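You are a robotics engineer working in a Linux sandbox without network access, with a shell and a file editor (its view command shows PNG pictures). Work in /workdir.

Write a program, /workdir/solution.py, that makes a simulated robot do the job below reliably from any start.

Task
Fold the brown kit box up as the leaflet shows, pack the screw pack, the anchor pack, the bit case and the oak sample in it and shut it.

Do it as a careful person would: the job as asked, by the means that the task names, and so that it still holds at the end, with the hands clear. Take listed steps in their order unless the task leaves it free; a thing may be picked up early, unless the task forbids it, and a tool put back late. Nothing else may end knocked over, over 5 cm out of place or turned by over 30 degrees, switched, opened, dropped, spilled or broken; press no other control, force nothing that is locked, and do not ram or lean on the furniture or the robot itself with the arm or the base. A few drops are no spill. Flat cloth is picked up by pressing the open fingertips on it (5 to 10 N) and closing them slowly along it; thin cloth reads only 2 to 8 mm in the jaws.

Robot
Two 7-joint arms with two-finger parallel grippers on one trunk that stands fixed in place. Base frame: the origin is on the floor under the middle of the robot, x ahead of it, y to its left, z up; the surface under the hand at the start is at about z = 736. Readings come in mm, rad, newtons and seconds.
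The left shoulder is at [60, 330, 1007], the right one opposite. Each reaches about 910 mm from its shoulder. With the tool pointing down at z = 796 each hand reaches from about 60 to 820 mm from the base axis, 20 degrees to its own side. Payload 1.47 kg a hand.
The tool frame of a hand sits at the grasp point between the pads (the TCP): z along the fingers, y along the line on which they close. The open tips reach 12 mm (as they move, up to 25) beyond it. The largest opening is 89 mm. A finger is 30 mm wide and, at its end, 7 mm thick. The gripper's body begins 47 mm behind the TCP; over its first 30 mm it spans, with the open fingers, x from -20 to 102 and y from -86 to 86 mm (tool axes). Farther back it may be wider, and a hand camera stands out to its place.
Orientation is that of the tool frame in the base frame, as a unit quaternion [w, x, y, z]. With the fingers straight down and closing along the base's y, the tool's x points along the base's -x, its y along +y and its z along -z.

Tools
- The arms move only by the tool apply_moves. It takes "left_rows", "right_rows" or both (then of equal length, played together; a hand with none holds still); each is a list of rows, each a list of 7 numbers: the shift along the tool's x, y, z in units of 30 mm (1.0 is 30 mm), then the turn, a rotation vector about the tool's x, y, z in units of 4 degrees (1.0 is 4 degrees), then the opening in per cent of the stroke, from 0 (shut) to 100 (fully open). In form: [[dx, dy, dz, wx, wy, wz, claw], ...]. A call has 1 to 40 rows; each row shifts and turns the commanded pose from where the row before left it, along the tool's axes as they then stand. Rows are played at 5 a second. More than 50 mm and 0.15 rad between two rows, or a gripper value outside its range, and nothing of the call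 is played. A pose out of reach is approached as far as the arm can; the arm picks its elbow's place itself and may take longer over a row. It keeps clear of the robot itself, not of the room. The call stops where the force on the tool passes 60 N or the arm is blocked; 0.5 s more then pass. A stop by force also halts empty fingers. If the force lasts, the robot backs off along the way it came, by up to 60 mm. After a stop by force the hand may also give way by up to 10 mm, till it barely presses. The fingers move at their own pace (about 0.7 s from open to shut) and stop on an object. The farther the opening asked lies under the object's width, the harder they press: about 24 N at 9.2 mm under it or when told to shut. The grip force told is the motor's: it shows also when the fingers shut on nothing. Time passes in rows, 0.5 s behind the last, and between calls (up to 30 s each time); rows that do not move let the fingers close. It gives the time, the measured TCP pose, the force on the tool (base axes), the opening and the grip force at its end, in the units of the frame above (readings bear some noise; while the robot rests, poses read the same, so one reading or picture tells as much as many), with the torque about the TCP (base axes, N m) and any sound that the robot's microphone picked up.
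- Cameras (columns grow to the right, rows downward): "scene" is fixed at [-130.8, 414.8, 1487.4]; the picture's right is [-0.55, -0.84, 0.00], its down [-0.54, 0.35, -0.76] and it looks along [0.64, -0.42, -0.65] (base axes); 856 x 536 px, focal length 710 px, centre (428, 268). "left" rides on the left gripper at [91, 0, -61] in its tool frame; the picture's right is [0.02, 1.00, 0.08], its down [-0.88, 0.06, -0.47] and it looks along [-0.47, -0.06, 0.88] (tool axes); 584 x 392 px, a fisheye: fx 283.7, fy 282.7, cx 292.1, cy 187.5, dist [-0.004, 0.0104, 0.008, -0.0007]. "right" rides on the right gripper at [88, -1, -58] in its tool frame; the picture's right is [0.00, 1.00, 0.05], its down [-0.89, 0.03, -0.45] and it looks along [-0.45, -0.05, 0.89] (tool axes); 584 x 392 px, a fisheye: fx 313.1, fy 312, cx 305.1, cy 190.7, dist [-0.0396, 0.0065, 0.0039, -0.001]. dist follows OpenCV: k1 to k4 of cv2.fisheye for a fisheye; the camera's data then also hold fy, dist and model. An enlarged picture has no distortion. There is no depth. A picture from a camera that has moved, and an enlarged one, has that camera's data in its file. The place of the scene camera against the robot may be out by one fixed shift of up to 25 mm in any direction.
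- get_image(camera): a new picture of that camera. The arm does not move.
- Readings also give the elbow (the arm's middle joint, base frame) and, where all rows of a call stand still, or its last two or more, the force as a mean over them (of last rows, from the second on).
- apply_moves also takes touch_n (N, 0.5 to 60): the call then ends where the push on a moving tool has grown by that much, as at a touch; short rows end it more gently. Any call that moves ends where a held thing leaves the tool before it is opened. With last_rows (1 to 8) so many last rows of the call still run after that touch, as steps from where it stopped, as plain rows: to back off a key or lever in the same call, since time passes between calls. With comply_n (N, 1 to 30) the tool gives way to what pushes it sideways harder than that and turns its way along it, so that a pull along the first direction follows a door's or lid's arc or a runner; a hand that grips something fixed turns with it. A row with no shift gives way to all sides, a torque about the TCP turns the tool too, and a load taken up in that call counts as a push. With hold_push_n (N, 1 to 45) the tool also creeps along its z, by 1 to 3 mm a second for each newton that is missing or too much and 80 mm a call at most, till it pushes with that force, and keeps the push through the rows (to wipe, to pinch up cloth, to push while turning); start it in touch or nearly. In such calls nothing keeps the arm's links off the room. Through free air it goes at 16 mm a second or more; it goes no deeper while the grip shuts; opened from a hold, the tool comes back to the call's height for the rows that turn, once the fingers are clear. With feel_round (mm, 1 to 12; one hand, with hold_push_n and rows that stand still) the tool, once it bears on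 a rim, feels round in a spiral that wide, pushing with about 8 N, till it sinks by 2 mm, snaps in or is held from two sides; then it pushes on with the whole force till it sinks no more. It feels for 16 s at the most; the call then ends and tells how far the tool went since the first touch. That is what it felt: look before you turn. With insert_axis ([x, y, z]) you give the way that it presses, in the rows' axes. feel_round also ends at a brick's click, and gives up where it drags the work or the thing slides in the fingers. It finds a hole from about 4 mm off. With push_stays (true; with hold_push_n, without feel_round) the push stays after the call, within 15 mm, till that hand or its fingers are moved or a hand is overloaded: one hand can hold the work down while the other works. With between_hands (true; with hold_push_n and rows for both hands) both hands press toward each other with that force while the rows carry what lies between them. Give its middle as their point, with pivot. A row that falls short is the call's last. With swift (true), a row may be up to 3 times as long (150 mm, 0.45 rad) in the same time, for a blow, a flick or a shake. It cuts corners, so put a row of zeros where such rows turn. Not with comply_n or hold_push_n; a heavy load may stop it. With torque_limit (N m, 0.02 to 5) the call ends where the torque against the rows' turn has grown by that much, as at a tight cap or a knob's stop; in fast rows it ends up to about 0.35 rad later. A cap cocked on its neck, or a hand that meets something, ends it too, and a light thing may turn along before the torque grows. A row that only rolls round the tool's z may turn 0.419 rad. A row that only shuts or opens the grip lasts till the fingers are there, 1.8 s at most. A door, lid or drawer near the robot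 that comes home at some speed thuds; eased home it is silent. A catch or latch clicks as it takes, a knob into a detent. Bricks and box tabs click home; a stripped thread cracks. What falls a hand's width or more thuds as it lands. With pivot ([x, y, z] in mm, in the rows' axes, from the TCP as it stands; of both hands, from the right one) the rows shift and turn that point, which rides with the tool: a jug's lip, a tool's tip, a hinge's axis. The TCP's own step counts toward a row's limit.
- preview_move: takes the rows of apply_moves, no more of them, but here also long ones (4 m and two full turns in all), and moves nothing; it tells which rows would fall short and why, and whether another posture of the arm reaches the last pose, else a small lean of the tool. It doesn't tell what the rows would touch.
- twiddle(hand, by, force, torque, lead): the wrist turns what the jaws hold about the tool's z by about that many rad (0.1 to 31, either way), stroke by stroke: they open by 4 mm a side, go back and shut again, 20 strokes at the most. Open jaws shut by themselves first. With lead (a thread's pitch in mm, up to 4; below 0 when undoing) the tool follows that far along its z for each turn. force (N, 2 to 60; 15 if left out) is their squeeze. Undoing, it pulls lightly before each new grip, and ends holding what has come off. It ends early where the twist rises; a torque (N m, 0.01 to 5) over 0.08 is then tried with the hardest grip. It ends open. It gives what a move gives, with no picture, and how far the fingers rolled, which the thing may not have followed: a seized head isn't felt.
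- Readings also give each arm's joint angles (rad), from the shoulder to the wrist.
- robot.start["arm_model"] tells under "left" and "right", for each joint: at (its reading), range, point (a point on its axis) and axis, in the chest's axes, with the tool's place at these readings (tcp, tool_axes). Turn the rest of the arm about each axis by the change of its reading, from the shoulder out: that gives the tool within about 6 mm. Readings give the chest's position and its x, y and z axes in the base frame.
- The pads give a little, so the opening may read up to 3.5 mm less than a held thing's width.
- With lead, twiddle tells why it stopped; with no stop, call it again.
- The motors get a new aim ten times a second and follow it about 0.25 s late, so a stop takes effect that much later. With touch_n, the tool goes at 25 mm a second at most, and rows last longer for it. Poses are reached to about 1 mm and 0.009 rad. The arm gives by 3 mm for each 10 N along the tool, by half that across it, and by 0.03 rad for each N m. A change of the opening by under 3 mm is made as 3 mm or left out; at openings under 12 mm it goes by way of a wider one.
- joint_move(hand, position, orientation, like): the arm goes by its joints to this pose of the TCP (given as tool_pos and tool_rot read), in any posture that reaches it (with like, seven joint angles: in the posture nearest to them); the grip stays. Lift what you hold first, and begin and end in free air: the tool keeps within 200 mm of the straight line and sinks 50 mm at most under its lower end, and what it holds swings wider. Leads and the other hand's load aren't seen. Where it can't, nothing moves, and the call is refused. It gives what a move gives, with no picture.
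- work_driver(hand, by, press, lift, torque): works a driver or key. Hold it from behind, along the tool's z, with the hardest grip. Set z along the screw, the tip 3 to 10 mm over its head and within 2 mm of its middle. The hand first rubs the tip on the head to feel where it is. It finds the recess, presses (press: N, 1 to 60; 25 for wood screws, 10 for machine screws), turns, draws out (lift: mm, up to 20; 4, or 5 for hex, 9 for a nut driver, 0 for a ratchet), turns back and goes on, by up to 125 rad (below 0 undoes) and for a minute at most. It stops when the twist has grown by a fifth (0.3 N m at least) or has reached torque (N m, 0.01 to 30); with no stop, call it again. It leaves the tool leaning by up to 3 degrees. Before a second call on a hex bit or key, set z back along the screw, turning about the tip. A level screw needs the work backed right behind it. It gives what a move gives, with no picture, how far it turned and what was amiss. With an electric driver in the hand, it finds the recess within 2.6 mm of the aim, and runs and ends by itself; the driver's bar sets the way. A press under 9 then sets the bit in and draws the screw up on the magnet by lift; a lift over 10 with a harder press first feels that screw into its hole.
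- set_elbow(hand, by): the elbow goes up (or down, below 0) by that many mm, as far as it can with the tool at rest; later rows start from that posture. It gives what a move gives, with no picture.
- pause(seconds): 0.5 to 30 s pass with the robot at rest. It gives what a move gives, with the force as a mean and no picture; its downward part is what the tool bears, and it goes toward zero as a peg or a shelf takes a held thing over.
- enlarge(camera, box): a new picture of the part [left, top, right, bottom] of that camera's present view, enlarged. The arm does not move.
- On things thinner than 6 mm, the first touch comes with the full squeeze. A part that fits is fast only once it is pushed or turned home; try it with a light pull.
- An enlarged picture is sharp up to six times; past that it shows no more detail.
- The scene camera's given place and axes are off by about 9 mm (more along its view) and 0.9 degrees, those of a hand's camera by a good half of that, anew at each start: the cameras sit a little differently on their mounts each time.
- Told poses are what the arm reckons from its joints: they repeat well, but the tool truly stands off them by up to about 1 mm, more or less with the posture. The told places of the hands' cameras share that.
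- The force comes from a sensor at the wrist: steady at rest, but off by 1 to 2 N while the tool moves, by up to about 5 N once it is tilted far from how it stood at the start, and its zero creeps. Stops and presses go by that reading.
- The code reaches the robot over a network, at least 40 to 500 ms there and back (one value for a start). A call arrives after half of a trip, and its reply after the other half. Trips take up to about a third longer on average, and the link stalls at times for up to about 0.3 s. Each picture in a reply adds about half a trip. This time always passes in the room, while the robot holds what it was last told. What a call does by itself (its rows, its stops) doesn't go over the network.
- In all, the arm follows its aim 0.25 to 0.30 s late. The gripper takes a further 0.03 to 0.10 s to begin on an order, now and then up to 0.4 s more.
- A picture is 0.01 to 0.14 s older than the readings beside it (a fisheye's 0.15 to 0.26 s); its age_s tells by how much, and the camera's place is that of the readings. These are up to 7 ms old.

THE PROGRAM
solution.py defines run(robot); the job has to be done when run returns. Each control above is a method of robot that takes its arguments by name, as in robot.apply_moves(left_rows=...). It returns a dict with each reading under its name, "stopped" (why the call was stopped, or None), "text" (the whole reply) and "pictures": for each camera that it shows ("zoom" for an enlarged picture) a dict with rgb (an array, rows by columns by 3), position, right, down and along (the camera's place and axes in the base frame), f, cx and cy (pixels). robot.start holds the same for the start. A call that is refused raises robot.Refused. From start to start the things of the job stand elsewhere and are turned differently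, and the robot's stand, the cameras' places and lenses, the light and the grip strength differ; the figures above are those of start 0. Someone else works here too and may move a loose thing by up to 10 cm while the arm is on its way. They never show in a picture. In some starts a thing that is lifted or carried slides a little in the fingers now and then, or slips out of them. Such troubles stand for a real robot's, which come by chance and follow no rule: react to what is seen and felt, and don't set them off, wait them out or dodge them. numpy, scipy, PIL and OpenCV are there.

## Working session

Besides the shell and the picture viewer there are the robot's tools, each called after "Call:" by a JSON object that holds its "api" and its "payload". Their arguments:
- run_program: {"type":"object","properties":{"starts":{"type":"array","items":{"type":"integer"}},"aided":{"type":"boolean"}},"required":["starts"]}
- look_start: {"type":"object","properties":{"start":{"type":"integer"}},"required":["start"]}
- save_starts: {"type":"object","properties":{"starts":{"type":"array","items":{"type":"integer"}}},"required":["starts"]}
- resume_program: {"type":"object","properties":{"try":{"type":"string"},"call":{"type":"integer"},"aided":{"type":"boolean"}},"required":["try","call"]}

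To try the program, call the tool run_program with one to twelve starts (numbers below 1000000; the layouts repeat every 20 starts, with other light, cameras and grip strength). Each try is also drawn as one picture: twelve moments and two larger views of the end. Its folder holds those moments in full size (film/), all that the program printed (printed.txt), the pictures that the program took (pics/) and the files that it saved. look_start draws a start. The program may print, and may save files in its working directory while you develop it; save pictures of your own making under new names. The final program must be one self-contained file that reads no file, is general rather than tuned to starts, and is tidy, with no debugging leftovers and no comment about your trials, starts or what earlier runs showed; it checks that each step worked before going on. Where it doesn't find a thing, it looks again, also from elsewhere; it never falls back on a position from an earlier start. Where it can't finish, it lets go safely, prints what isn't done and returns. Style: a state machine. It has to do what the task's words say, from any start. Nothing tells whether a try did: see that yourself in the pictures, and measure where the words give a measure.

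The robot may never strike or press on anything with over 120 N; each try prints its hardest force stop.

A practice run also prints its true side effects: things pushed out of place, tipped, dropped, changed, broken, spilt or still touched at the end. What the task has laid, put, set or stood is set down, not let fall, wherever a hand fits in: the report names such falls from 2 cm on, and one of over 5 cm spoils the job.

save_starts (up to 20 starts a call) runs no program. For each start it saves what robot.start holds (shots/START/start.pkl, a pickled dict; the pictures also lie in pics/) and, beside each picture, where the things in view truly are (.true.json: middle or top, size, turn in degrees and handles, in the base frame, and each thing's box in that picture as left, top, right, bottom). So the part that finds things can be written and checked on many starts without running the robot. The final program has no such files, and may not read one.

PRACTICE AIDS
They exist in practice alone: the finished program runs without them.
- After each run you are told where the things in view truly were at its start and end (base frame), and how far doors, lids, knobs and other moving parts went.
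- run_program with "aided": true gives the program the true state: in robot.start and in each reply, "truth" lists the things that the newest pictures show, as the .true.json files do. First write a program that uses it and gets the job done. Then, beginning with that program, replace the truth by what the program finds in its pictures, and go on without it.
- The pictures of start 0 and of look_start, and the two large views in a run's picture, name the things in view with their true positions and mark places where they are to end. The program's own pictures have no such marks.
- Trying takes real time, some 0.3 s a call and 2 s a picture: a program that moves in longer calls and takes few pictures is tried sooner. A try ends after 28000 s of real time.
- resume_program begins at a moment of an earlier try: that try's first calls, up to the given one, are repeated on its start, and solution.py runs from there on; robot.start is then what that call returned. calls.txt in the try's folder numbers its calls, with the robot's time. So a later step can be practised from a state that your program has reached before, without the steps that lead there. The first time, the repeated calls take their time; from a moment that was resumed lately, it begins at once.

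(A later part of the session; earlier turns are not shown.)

```bash
cd /workdir && sed -n 361,700p src/e_job.py; cat dev/b dev/hook.py dev/s
```

```text
        self.note({'front': 46, 'top': 46})
        self.locate(hand, 'front', 'top')
        if self.box['top'] < 35:
            raise Trouble('the inner wall did not fold')

    def roll_front_wall(self):
        """Bring the front wall up and the inner wall over the ears, with both side walls held upright; then tuck it in."""
        w, d, h = self.box.size
        hand, wall = self.front_hand, self.front_wall()
        wall.crease += self.far * (w / 2 - 70)
        self.let_go()
        self.back_hand.grip_wall(-self.far * w / 2 + Y * 10 + Z * 20, pointing(Y, Y * 25), CARD)
        self.back_hand.push(-Z, 12, wait=4, push_stays=True)
        self.note({('side', -int(self.far[0])): 90})
        self.locate(hand, 'front', 'top')

        def corner(a, fold, span, swing=-15):
            """One fingertip on the inner wall, and the other lower, toward the far side or swung round to the front."""
            way, camera = self.far * cos(swing) - Y * sin(swing), self.far * sin(swing) + Y * cos(swing)
            tip = wall.point((a, fold), (h, h - 14), CARD / 2) + FINGER_WIDTH / 2 * (self.far - camera)
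            jaws = span, tip[2] - (h - 10)
            return tool_at(tip, pointing(camera, way * bearing(jaws)), min(100, norm(jaws) / STROKE), -way)

        def fork(fold, lean, short):
            """One pad on the front wall, and the other's tip on the inner wall, `short` of its free edge."""
            panels = (90, 90, fold - 90), (h, 6, h - 2 - short)
            out, up = chain(*panels, CARD / 2)
            return wall.fork(up + (out - CARD / 2) * sin(lean) / cos(lean), *panels)

        rise = [corner(a, fold, 79) for a, fold in np.linspace((self.box['front'], self.box['top']), (62, 62), 4)]
        hand.travel(tool_at((0, -125, 150), pointing(self.far)),
                    *[Goal(Frame(shift) * rise[0].frame, rise[0].claw) for shift in ((0, -22, 50), (0, -22, 0))])
        hand.move(*rise, step=8)
        goals = [corner(a, fold, 58.5) for a, fold in ((62, 62), (78, 73), (91, 82), (91, 89))]
        goals += [corner(91, 89, span, swing) for span, swing in ((66, 0), (77, 25), (77, 45), (h + 3, 70), (h - 6, 90))]
        goals += [fork(*stage) for stage in ((86, 25, 8), (100, 25, 8), (112, 24, 9), (125, 16, 10),
                                             (140, 7, 12), (150, 7, 13.5), (160, 8, 15))]
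        goals += [wall.pad(CARD / 2 + sin(max(0, -lean)) * (h - 12), 14, lean, claw)
                  for lean, claw in ((-6, 32), (-14, 38), (-14, 33), (-10, 24), (-6, 18), (-2, 12), (1, 11))]
        for goal in goals:
            hand.move(goal, step=6, swing=4)
            if norm(hand.force) > 28:
                raise Trouble('the inner wall jammed')
        hand.jaws(0)
        rolled = hand.grips(WALL_TOP + CARD)
        hand.release()
        if not rolled:
            raise Trouble('the inner wall did not roll down')
        self.note({name: 90 for name in ('front', 'top', 'inner', *[n for s in SIDES for n in (('side', s), ('ear', s, -1))])})

    def lock_tabs(self):
        _, d, h = self.box.size
        hand = self.front_hand
        hand.move(*[tool_at((0, WALL_TOP - d / 2, h + z), pointing(self.far)) for z in (35, 12)])
        if not hand.touch(20):
            raise Trouble('the top of the front wall was not felt')
        hand.push(-Z, 22, wait=6)
        hand.move(*hand.shifted(Z * 45))
        if self.link.clicks < 2:
            raise Trouble('the tabs did not click into their slots')

    def grip_front_wall(self):
        self.front_hand.grip_wall(vec(0, (WALL_TOP - self.box['d']) / 2, 14), pointing(self.far), WALL_TOP + CARD)

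    def back_wall(self):
        return Wall(self.back_hand, Y * self.box['d'] / 2, Y, self.far)

    def raise_back_wall(self):
        """Tip the box so that a finger gets under the lid, and raise the back wall by the lid."""
        _, d, h = self.box.size
        front, hand, wall = self.front_hand, self.back_hand, self.back_wall()
        length = 2 * h + d - 19
        if hand.grips(CARD):
            hand.release()
        self.park(hand)
        self.locate(front)
        self.grip_front_wall()
        upright = front.here
        hand.travel(wall.pad(length + 20, 130, 30), wall.pad(length + 20, 40, 40))
        front.move(Goal(about(-Y * (d + CARD) / 2, X, 13) * upright), swing=3)
        hand.move(wall.pad(length - 28, 40, 40))
        front.move(Goal(upright), swing=3)
        wall.seize(length, h + d - LID_GRIP)
        hand.move(*[wall.pinch((a, 7), (h, d - LID_GRIP)) for a in (45, 55, 65, 75, 85, 92)], wait=10)
        hand.move(*[wall.pinch((a, 10), (h, d - LID_GRIP)) for a in (80, 70, 58, 47)])
        if not hand.grips(CARD):
            raise Trouble('the lid slipped from the fingers')
        self.note({'back': 47, 'lid': 10})

    def wing_path(self, s):
        """Goals that lead the shut fingers to a wing's edge, and goals that fold the wing flat and leave it."""
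        w, d, h = self.box.size
        slope = self.box['back'] + self.box['lid']
        out, up = chain((self.box['back'], self.box['lid']), (h, (d + 21) / 2))
        crease, inward = vec(s * (w / 2 - 4.5), d / 2 + out, up + CARD / 2), vec(0, -sin(slope), cos(slope))

        def behind(angle, radius, lean_out, lean_own):
            along, normal = s * X * cos(angle) + inward * sin(angle), inward * cos(angle) - s * X * sin(angle)
            return against(crease, along, normal, pointing(-Y, (s * lean_out, -lean_own)), radius, max(h - 9, radius + 1))

        edge = crease + s * X * (h - 9) - 24 * inward - 8 * np.cross(inward, X)
        approach = [tool_at(tip, pointing(-Y, (s * 14, -22))) for tip in
                    ((s * (w / 2 + 55), 40, 125), edge + s * X * 20, edge + s * X * 8)]
        sweep = [behind(a, h - 20, *lean) for a, *lean in
                 ((80, 12, 22), (100, 6, 22), (120, 0, 24), (140, 0, 28), (158, 0, 30), (175, 0, 30))]
        leave = [*sweep[-2:1:-1], behind(90, h - 20, 0, 18), behind(70, h + 10, 0, 18),
                 tool_at((s * 120, 20, 135), pointing(-Y, -Y * 20))]
        return approach, [(h - 9) * (s * X * (cos(a) - 1) + inward * sin(a)) for a in range(10, 61, 10)], sweep, leave

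    def fold_wings(self):
        hand = self.front_hand
        reach = [(hand, goal) for approach, _, sweep, _ in map(self.wing_path, SIDES) for goal in approach[:2] + sweep]
        self.slide(Needs(reach, [(self.far[0] * (self.box['w'] / 2 + 60), y, 20) for y in (40, 170)]))
        hand.release()
        hand.travel(tool_at((0, -40, 140), pointing(-Y)))
        for s in SIDES:
            if self.box['wing', s] < 75:
                approach, lift, sweep, leave = self.wing_path(s)
                hand.travel(*approach[:2])
                free = hand.force
                hand.push(-s * X, 4, approach[2], wait=7)
                hand.move(*hand.shifted(*lift))
                hand.move(*sweep[:3], step=12)
                hand.move(*sweep[3:], step=12, wait=8)
                resisted = norm(hand.force - free) > 1.5
                hand.move(*leave)
                if not resisted:
                    raise Trouble('a wing of the lid did not fold')
                self.note({('wing', s): 92})

    def grip_lid(self):
        _, d, h = self.box.size
        hand, wall = self.back_hand, self.back_wall()
        if not hand.grips(CARD):
            folds = self.box['back'], self.box['lid']
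            hand.travel(wall.pinch(folds, (h, d + 80), 100))
            hand.move(*[wall.pinch(folds, (h, d + by), claw) for by, claw in ((0, 100), (0, 20), (-LID_GRIP, 20))])
            hand.jaws(0)
            if not hand.grips(CARD):
                raise Trouble('the lid was not gripped')
            hand.move(wall.pinch((47, 10), (h, d - LID_GRIP)))
            self.note({'back': 47, 'lid': 10})

    def slide(self, needs):
        """Take the box by its front wall and its lid, and slide it to a place that meets the needs."""
        self.grip_front_wall()
        self.grip_lid()
        place = choose_place(self.box, self.table, needs)
        if place is not self.box:
            grips = {hand: [Goal(hand.here)] for hand in self.hands}
            self.box = place
            self.together(grips, step=15, swing=3)

    def fold_flap(self):
        """Bring the box to where it can be packed and may stay, and crease the flap of the lid."""
        w, d, h = self.box.size
        hand, wall, lengths = self.back_hand, self.back_wall(), (h, d - 10, 6)
        over_far_side = tool_at(self.far * (w / 2 - 45) + Z * 130, pointing(self.far))
        self.slide(Needs([(each, over_far_side) for each in self.hands], [(x * w / 2, d / 2 + 190, 40) for x in (-1, 0, 1)],
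                         [(s * w / 2, e * d / 2, 30) for s in SIDES for e in SIDES]))
        hand.jaws(15)
        hand.move(wall.pinch((47, 10, 0), lengths, 15))
        hand.jaws(0)
        hand.move(*[wall.pinch(folds, lengths) for folds in ((44, 8, 25), (40, 7, 50), (36, 6, 70), (33, 5, 88))], step=8, wait=3)
        gripped = hand.grips(CARD)
        hand.move(*[wall.pinch(folds, lengths) for folds in ((38, 7, 65), (42, 8, 42))], step=8)
        hand.release()
        self.front_hand.release()
        if not gripped:
            raise Trouble('the flap slipped from the fingers')
        self.note({'back': 39, 'lid': 3, 'flap': 43})
        self.park(hand)
        self.locate(self.front_hand, 'back', 'lid')

    def search(self, name):
        """Look all over the table for a thing."""
        for x, spread in ((510, 300), (400, 430), (380, 200), (560, 220)):
            for hand in self.hands:
                self.park(hand)
            self.note_things(self.look_with_both(x, 50, spread, self.box['z'] + 240, (1, 0), (-28, 0)))
            if name in self.things:
                return
        raise Trouble(f'the {name} was not found')

    def pick(self, name):
        """Close in on a thing in two looks, grip it and lift it."""
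        for _ in range(5):
            if name not in self.things:
                self.search(name)
            thing = self.things[name]
            hand = self.hands[int(thing['y'] < 0)]
            hold, opening = finger_room(thing, [other for other in self.things.values() if other is not thing])
            stance = choose_grip(hand, thing.frame * hold, np.vstack([self.box.rim(), self.table.fences()]))
            skew = wrap(bearing(stance.axes[:, 1]) - 90, 180)

            def over(back):
                pose = self.site().inverse() * thing.frame * hold * stance * Frame(-Z * back)
                return Goal(pose, 100 if back > 30 else min(100, (opening + abs(skew)) / STROKE))

            self.park(self.other(hand))
            hand.cruise(over(130))
            if not (thing := self.confirm(hand, thing)):
                continue
            hand.move(over(45), step=30, wait=2)
            if not (thing := self.confirm(hand, thing)):
                continue
            hand.move(over(22), wait=2)
            if hand.move(over(0), step=5, touch_n=5):
                continue
            hand.jaws(0)
            if hand.width < 12:
                continue
            # The pads turn the thing square to them.
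            self.load = Load(hand, self.things.pop(name), hold * Frame(axes=turn(Z, -skew)) * stance, hand.width)
            hand.move(Goal(over(50).frame))
            return
        raise Trouble(f'the {name} could not be gripped')

    def confirm(self, hand, expected):
        """The thing as this hand sees it now, if it lies about as expected."""
        thing = self.note_things([self.link.look(hand.name)]).get(expected.name)
        if not thing:
            del self.things[expected.name]
            return None
        turned = wrap(thing['yaw'] - expected['yaw'], 180)
        if abs(turned) > 15 or norm(thing.frame.origin - expected.frame.origin) > 25:
            return None
        return thing.changed({'yaw': expected['yaw'] + turned})

    def lower(self, place, shifts=((0, 0),)):
        """Lower the load to a place (in the box's frame) until it rests, and let go.  Shifts dodge what is in the way."""
        load, hand = self.load, self.load.hand
        for shift in shifts:
            above, below = [Goal(Frame((*shift, z)) * place * load.grip) for z in (27, -5)]
            hand.move(above, step=25)
            if not load.held():
                raise Trouble(f'the {load.thing.name} slipped from the fingers')
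            hand.move(below, step=4, touch_n=4)
            height = hand.here.origin[2] - (place * load.grip).origin[2]
            if height < 8:
                break
        if height > 22:
            raise Trouble(f'something is in the way of the {load.thing.name}')
        hand.push(-Z, 3, wait=4)
        thing = load.thing_now().changed({'z': self.box['z'] + place.origin[2]})
        self.load = None
        hand.release(8)
        return thing

    def set_aside(self):
        """Set the load down on the table, where it can be gripped from above."""
        hand, thing = self.load.hand, self.load.thing_now()
        spot = choose_spot(hand, self.table, self.box.rim())
        place = self.site().inverse() * Frame(spot, thing.frame.axes)
        hand.cruise(Goal(Frame(Z * 50) * place * self.load.grip))
        self.things[thing.name] = self.lower(place)

    def slot(self, thing):
        """Where a thing goes on the box's floor: three side by side, and the bit case across behind them."""
        w, d, _ = self.box.size
        known = {**self.things, **self.packed, thing.name: thing}
        screws, anchors, bits, oak = [(known[n]['length'], known[n]['width']) if n in known else THINGS[n][:2] for n in THINGS]
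        side = w / 2 - np.clip((w - screws[1] - anchors[1] - oak[1]) / 2 - 13, 17, 24)
        slack = d - 26 - screws[0] - bits[1]
        row, middle = 17 + slack / 4 + (screws[0] - d) / 2, (anchors[1] - screws[1]) / 2
        x, y, yaw = dict(zip(THINGS, ((side - screws[1] / 2, row, 90), (anchors[1] / 2 - side, row, 90),
                                      (middle, (d - bits[1]) / 2 - 9 - slack / 4, 0), (middle, row, 90))))[thing.name]
        return Frame((x, y, CARD), turn(Z, yaw))

    def pack(self, name):
        self.pick(name)
        if not self.load.plain():
            self.set_aside()
            self.pick(name)
        hand, thing, grip, width = self.load
        place = self.slot(thing.changed({'width': width + 1}))
        if (place * grip).axes[:, 0] @ (self.far + self.end(hand)) < 0:
            place = place * Frame(axes=turn(Z, 180))
        hand.cruise(Goal(Frame(Z * 140 - place.origin) * place * grip))
        if not self.recognise([self.look(each) for each in self.hands]):
            self.park(self.back_hand)
            self.locate(self.front_hand)
            self.park(self.other(hand))
            hand.cruise(Goal(Frame(Z * 140) * place * grip))
        hand.travel(Goal(Frame(Z * (self.box['h'] + 20)) * place * grip))
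        self.packed[name] = self.lower(place, ((0, 0), (4, 3), (-4, 3), (0, -5), (0, 0)))

    def shut_lid(self):
        """One hand swings the lid over; the other first backs the box up and then leads the flap in behind the front wall."""
        _, d, h = self.box.size
        front, back, wall = self.front_hand, self.back_hand, self.back_wall()

        def backstop(out, up):
            return tool_at((0, -d / 2 - out, up), pointing(self.far, -Y * 56))

        def behind(a, lid, claw, off):
            return tool_at(wall.point((a, lid), (h, 66), off), pointing(self.far, Y * 52), claw, -Y)

        def fork(lid):
            return wall.fork(h - 7, (90, lid), (h, 66))

        def on_flap(lid, flap, radius, off=0):
            off += CARD / 2 + 5 * abs(sin(lid + flap - 135))
            return tool_at(wall.point((90, lid, flap), (h, d - 10, radius * (h - 9) / 40), off), pointing(self.far, -Y * 45))

        self.park(back)
        self.locate(front)
        front.travel(backstop(40, 90), backstop(20, h - 14))
        front.move(backstop(5, h - 14))
        back.travel(tool_at((0, d / 2 + 230, 220), pointing(self.far, Y * 30)),
                    tool_at((0, d / 2 + 220, 50), pointing(self.far, Y * 52)))
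        back.move(behind(30, 0, 0, 12), behind(41, 8, 0, 8), behind(60, 15, 20, 7), behind(78, 30, 50, 5), behind(88, 45, 70, 3))
        back.move(fork(55), step=8)
        front.move(backstop(45, 40), tool_at((0, -d / 2 - 45, h + 120), pointing(self.far, -Y * 45)), on_flap(55, 43, 28, 20), step=30)
        for folds in ((55, 43, 28), (55, 60, 28), (56, 80, 28), (58, 100, 26), (60, 112, 23)):
            front.move(on_flap(*folds), step=8)
        for folds in ((67, 112, 21), (74, 110, 20), (80, 104, 20)):
            self.together({front: [on_flap(*folds)], back: [fork(folds[0])]}, step=6, swing=3)
        front.move(*front.shifted((0, -25, 5)))
        for lid in (85, 90, 92):
            back.move(fork(lid), step=4)
        back.move(*back.shifted((0, 5, 5), (0, 40, 100)))
        self.note({name: 90 for name in LID_PARTS})
        self.park(back)
        front.move(*front.shifted((0, -20, 80)))
        self.locate(front, 'back', 'lid')
        self.park(front)
        if self.box['back'] + self.box['lid'] < 172:
            raise Trouble('the lid did not stay shut')

#!/usr/bin/env python3
"""dev/b [final] [retry] [stop=state] [from=RUNDIR:state[:first]]"""
import sys,glob,base64,zlib,pickle,os
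os.chdir('/workdir'); src=''.join(open(f).read() for f in sorted(glob.glob('src/*.py'))); o={}
for a in sys.argv[1:]:
    k,_,v=a.partition('='); o[k]=v or True
if 'from' in o:
    d,st,*fi=o['from'].split(':'); d=glob.glob(f'runs/{d}')[0]; raw=open(f'{d}/state_{st}.pkl','rb').read()
    o['first']=fi[0] if fi else st; o['blob']=base64.b64encode(zlib.compress(raw)).decode(); print('resume',d,'call',pickle.loads(raw)[-1])
if 'final' not in o: src+=f'\n_OPT={o!r}\n'+open('dev/hook.py').read()
open('solution.py','w').write(src); compile(src,'s','exec')


# ======== DEV HOOK
import sys as _sys, pickle as _pickle, base64 as _b64, zlib as _zlib, traceback as _tb
np.set_printoptions(precision=1, suppress=True, linewidth=250)
_log = open('log.txt', 'w'); _T = {}; _S = dict(n=0, ang={}, job=None)
def LOG(*a): _log.write(re.sub(r'\[ ','[',re.sub(' +', ' ', ' '.join(str(x) for x in a))) + '\n'); _log.flush()
def _short(n): return n if n == 'lid' else ''.join(w[0] for w in n.split())
def _err():
    job, b = _S['job'], _T.get('box')
    if not (job and job.box and b): return ''
    return f"E{job.box.frame.into([*b['centre'][:2], b['foot_top_z'][0]]).round().astype(int)}{wrap(b['yaw'] - job.box['yaw']):.0f}" + (f" t{b['tilt']}" if b['tilt'] else '')
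_call = Link.call
def _logged(self, control, **kw):
    try: r = _call(self, control, **kw)
    finally: _S['n'] += 1
    for t in r.get('truth') or []: _T[t['name'].replace('brown kit box', '').strip() or 'box'] = t
    ang = {_short(n): round(t['now']) for n, t in _T.items() if 'now' in t}
    ch = ' '.join(f'{n}={a}' for n, a in sorted(ang.items()) if abs(a - _S['ang'].get(n, 0)) > 1)
    _S['ang'].update({n: a for n, a in ang.items() if abs(a - _S['ang'].get(n, 0)) > 1})
    f = _sys._getframe(1); who = []
    while f:
        if f.f_code.co_name not in ('move', 'push', 'touch', 'jaws', 'together', 'travel', '_moved', 'raise_elbow', '<dictcomp>', '<listcomp>', 'look'): who.append(f'{f.f_code.co_name}:{f.f_lineno - f.f_code.co_firstlineno}')
        f = f.f_back
    job = _S['job']; txt = ''
    for h in job.hands:
        if h.name + '_rows' in kw: txt += f" {'F' if h is job.front_hand else 'B'} {h.tip()} f{h.force.round().astype(int)} w{h.width:.0f}" + (f' el{h.elbow_swing * -h.side:.0f}' if abs(h.elbow_swing) > 45 else '')
    if control == 'set_elbow': txt = 'elbow ' + ' '.join(f'{h.elbow_swing * -h.side:.0f}' for h in job.hands)
    rem = [l for l in r['text'].split('\n') if not l.startswith(('time_s', 'left_', 'right_', 'chest', 'left joints', 'right joints')) and 'as was asked' not in l and 'left the tool' not in l] if control == 'apply_moves' else []
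    th = ''
    for n in THINGS:
        if n in _T and job.box:
            t = _T[n]; key = (*t['centre'], t['yaw'], t['tilt'])
            if np.abs(np.subtract(key, _S.get(n, key))).max() > 2: th += f" {n[:3]}{job.box.frame.into(t['centre']).round().astype(int)}{wrap(t['yaw'] - job.box['yaw'], 180):.0f}/{t['tilt']}"; _S[n] = key
            _S.setdefault(n, key)
    LOG(_S['n'], who[0], txt or control, ch, _err(), th, ('REM ' + ' '.join(rem)[:150].replace('; the commanded pose is now the measured one', '')) if rem else '')
    return r
Link.call = _logged
_move = Link.move; _S['poses'] = []
def _moved(self, paths, *a, **k):
    job = _S['job']
    if job.box: _S['poses'] += [(_S['state'], h is job.front_hand, g.origin, g.axes) for h, gs in paths.items() for g in [job.box.frame.inverse() * g.frame for g in gs if g.frame]]
    return _move(self, paths, *a, **k)
Link.move = _moved
_fit = fit
def fit(shape, views, doubts, searches, mounts=()):
    o = _fit(shape, views, doubts, searches, mounts)
    if isinstance(shape, Box):
        LOG(f'  fit share {o[1]:.2f} sp {max(o[2]["x"], o[2]["y"]):.2f} at', np.array([o[0][k] for k in ('x', 'y', 'yaw')]), ' '.join(f"{k if isinstance(k, str) else k[0][0] + ''.join('+-'[i < 0] for i in k[1:])}={o[0][k]:.0f}" for k in doubts if k not in ('x', 'y', 'yaw')))
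        _pickle.dump((shape.values, o[0].values, doubts, [(v.camera, v.lens, v.mount) for v in views], _T), open(f'fit{_S["n"]:03d}.pkl', 'wb'))
    return o
_note = Bench.note_things
def _noted(self, views):
    seen = _note(self, views); out = []
    for n, x in seen.items():
        t = _T.get(n)
        out.append(f'{n[:3]} {x["length"]:.0f}x{x["width"]:.0f} c{x["clarity"]:.1f} ' + (f'e{x.frame.into(t["centre"])[:2].round().astype(int)}{wrap(t["yaw"] - x["yaw"], 180):.0f}' if t else f'at{x.frame.origin[:2].round()}'))
    LOG('  seen', '; '.join(out)); return seen
Bench.note_things = _noted
def _save(job, i):
    d = {k: v for k, v in job.__dict__.items() if k not in ('link', 'hands', 'front_hand', 'back_hand', 'holder', 'box', 'table', 'things', 'packed', 'load')}; d['_packed'] = {n: x.values for n, x in job.packed.items()}
    t = job.table and {k: v.astype(np.float16) for k, v in job.table.__dict__.items() if k in ('clearances', 'margins')}
    _pickle.dump((d, job.box and job.box.values, t, {n: x.values for n, x in job.things.items()}, job.link.mounts, job.link.clicks, job.front_hand.name, job.holder and job.holder.name, [h.claw for h in job.hands], _S['n']), open(f'state_{i}.pkl', 'wb'))
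def _load(job, blob):
    d, box, t, things, mounts, job.link.clicks, front, holder, claws, _S['n'] = _pickle.loads(_zlib.decompress(_b64.b64decode(blob)))
    job.__dict__.update(d); job.box = Box(box); job.link.mounts = mounts; job.things = {n: Thing(n, v) for n, v in things.items()}
    job.table = TableMap.__new__(TableMap); job.table.__dict__.update({k: v.astype(np.float32) for k, v in t.items()}, grid=TopView((100, -650), (1000, 800), box['z'], 4), things=job.things); job.packed = {n: Thing(n, v) for n, v in job.__dict__.pop('_packed', {}).items()}
    H = {h.name: h for h in job.hands}; job.front_hand = H[front]; job.back_hand = [h for h in job.hands if h.name != front][0]; job.holder = H.get(holder)
    for h, c in zip(job.hands, claws): h.claw = c
class _Halt(Exception): pass
_Job_init = Job.__init__
def _init(self, robot):
    if 'left_tool_pos' not in robot.start: robot.start.update(robot.pause(seconds=0.5))
    _Job_init(self, robot); _S['job'] = self
    if _OPT.get('blob'): _load(self, _OPT['blob'])
Job.__init__ = _init
def _wrap(fn):
    if not hasattr(fn, '__name__'): fn.__name__ = 'pack_' + fn.keywords['name'].split()[0]
    def state(job):
        name = fn.__name__
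        if _OPT.get('first') and not _S.get('began') and name != _OPT['first']: return
        _S['began'] = True; _S['state'] = name
        _save(job, name); LOG(f'== {name} call {_S["n"]} t {job.link.readings["time_s"]:.0f}', _err(), ' '.join(f'{n}={a}' for n, a in sorted(_S['ang'].items())))
        if name == _OPT.get('stop'): raise _Halt
        try: return fn(job)
        except Trouble as t:
            LOG('!! TROUBLE', name, t)
            if not _OPT.get('retry'):
                for c in ('left', 'right'): job.link.look(c)
                raise _Halt
            raise
    state.__name__ = fn.__name__
    return state
STATES = [(_wrap(s[0]), *s[1:]) for s in STATES]
_run = run
def run(robot):
    try: _run(robot)
    except _Halt: pass
    except Exception: LOG('!! CRASH', _tb.format_exc())
    _pickle.dump(_S['poses'], open('poses.pkl', 'wb'))
    if _S['job']: _save(_S['job'], 'end'); LOG(f'== END call {_S["n"]} t {_S["job"].link.readings["time_s"]:.0f}', _err(), ' '.join(f'{n}={a}' for n, a in sorted(_S['ang'].items())))
#!/bin/bash
# dev/s [run number] [grep pattern]: summary of every start of a run
cd /workdir; n=${1:-$(ls runs | tail -1 | cut -c1-3)}; [ "$n" = . ] && n=$(ls runs | tail -1 | cut -c1-3)
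for d in runs/${n}_*; do echo "# $d"; grep -E "${2:-^!!|^== END|Error|File }" $d/log.txt | cut -c1-${3:-220}; done; date
```

```bash
cd /workdir && dev/b retry && cp -r src dev/src_065 && wc -l solution.py
```

```text
1729 solution.py
```

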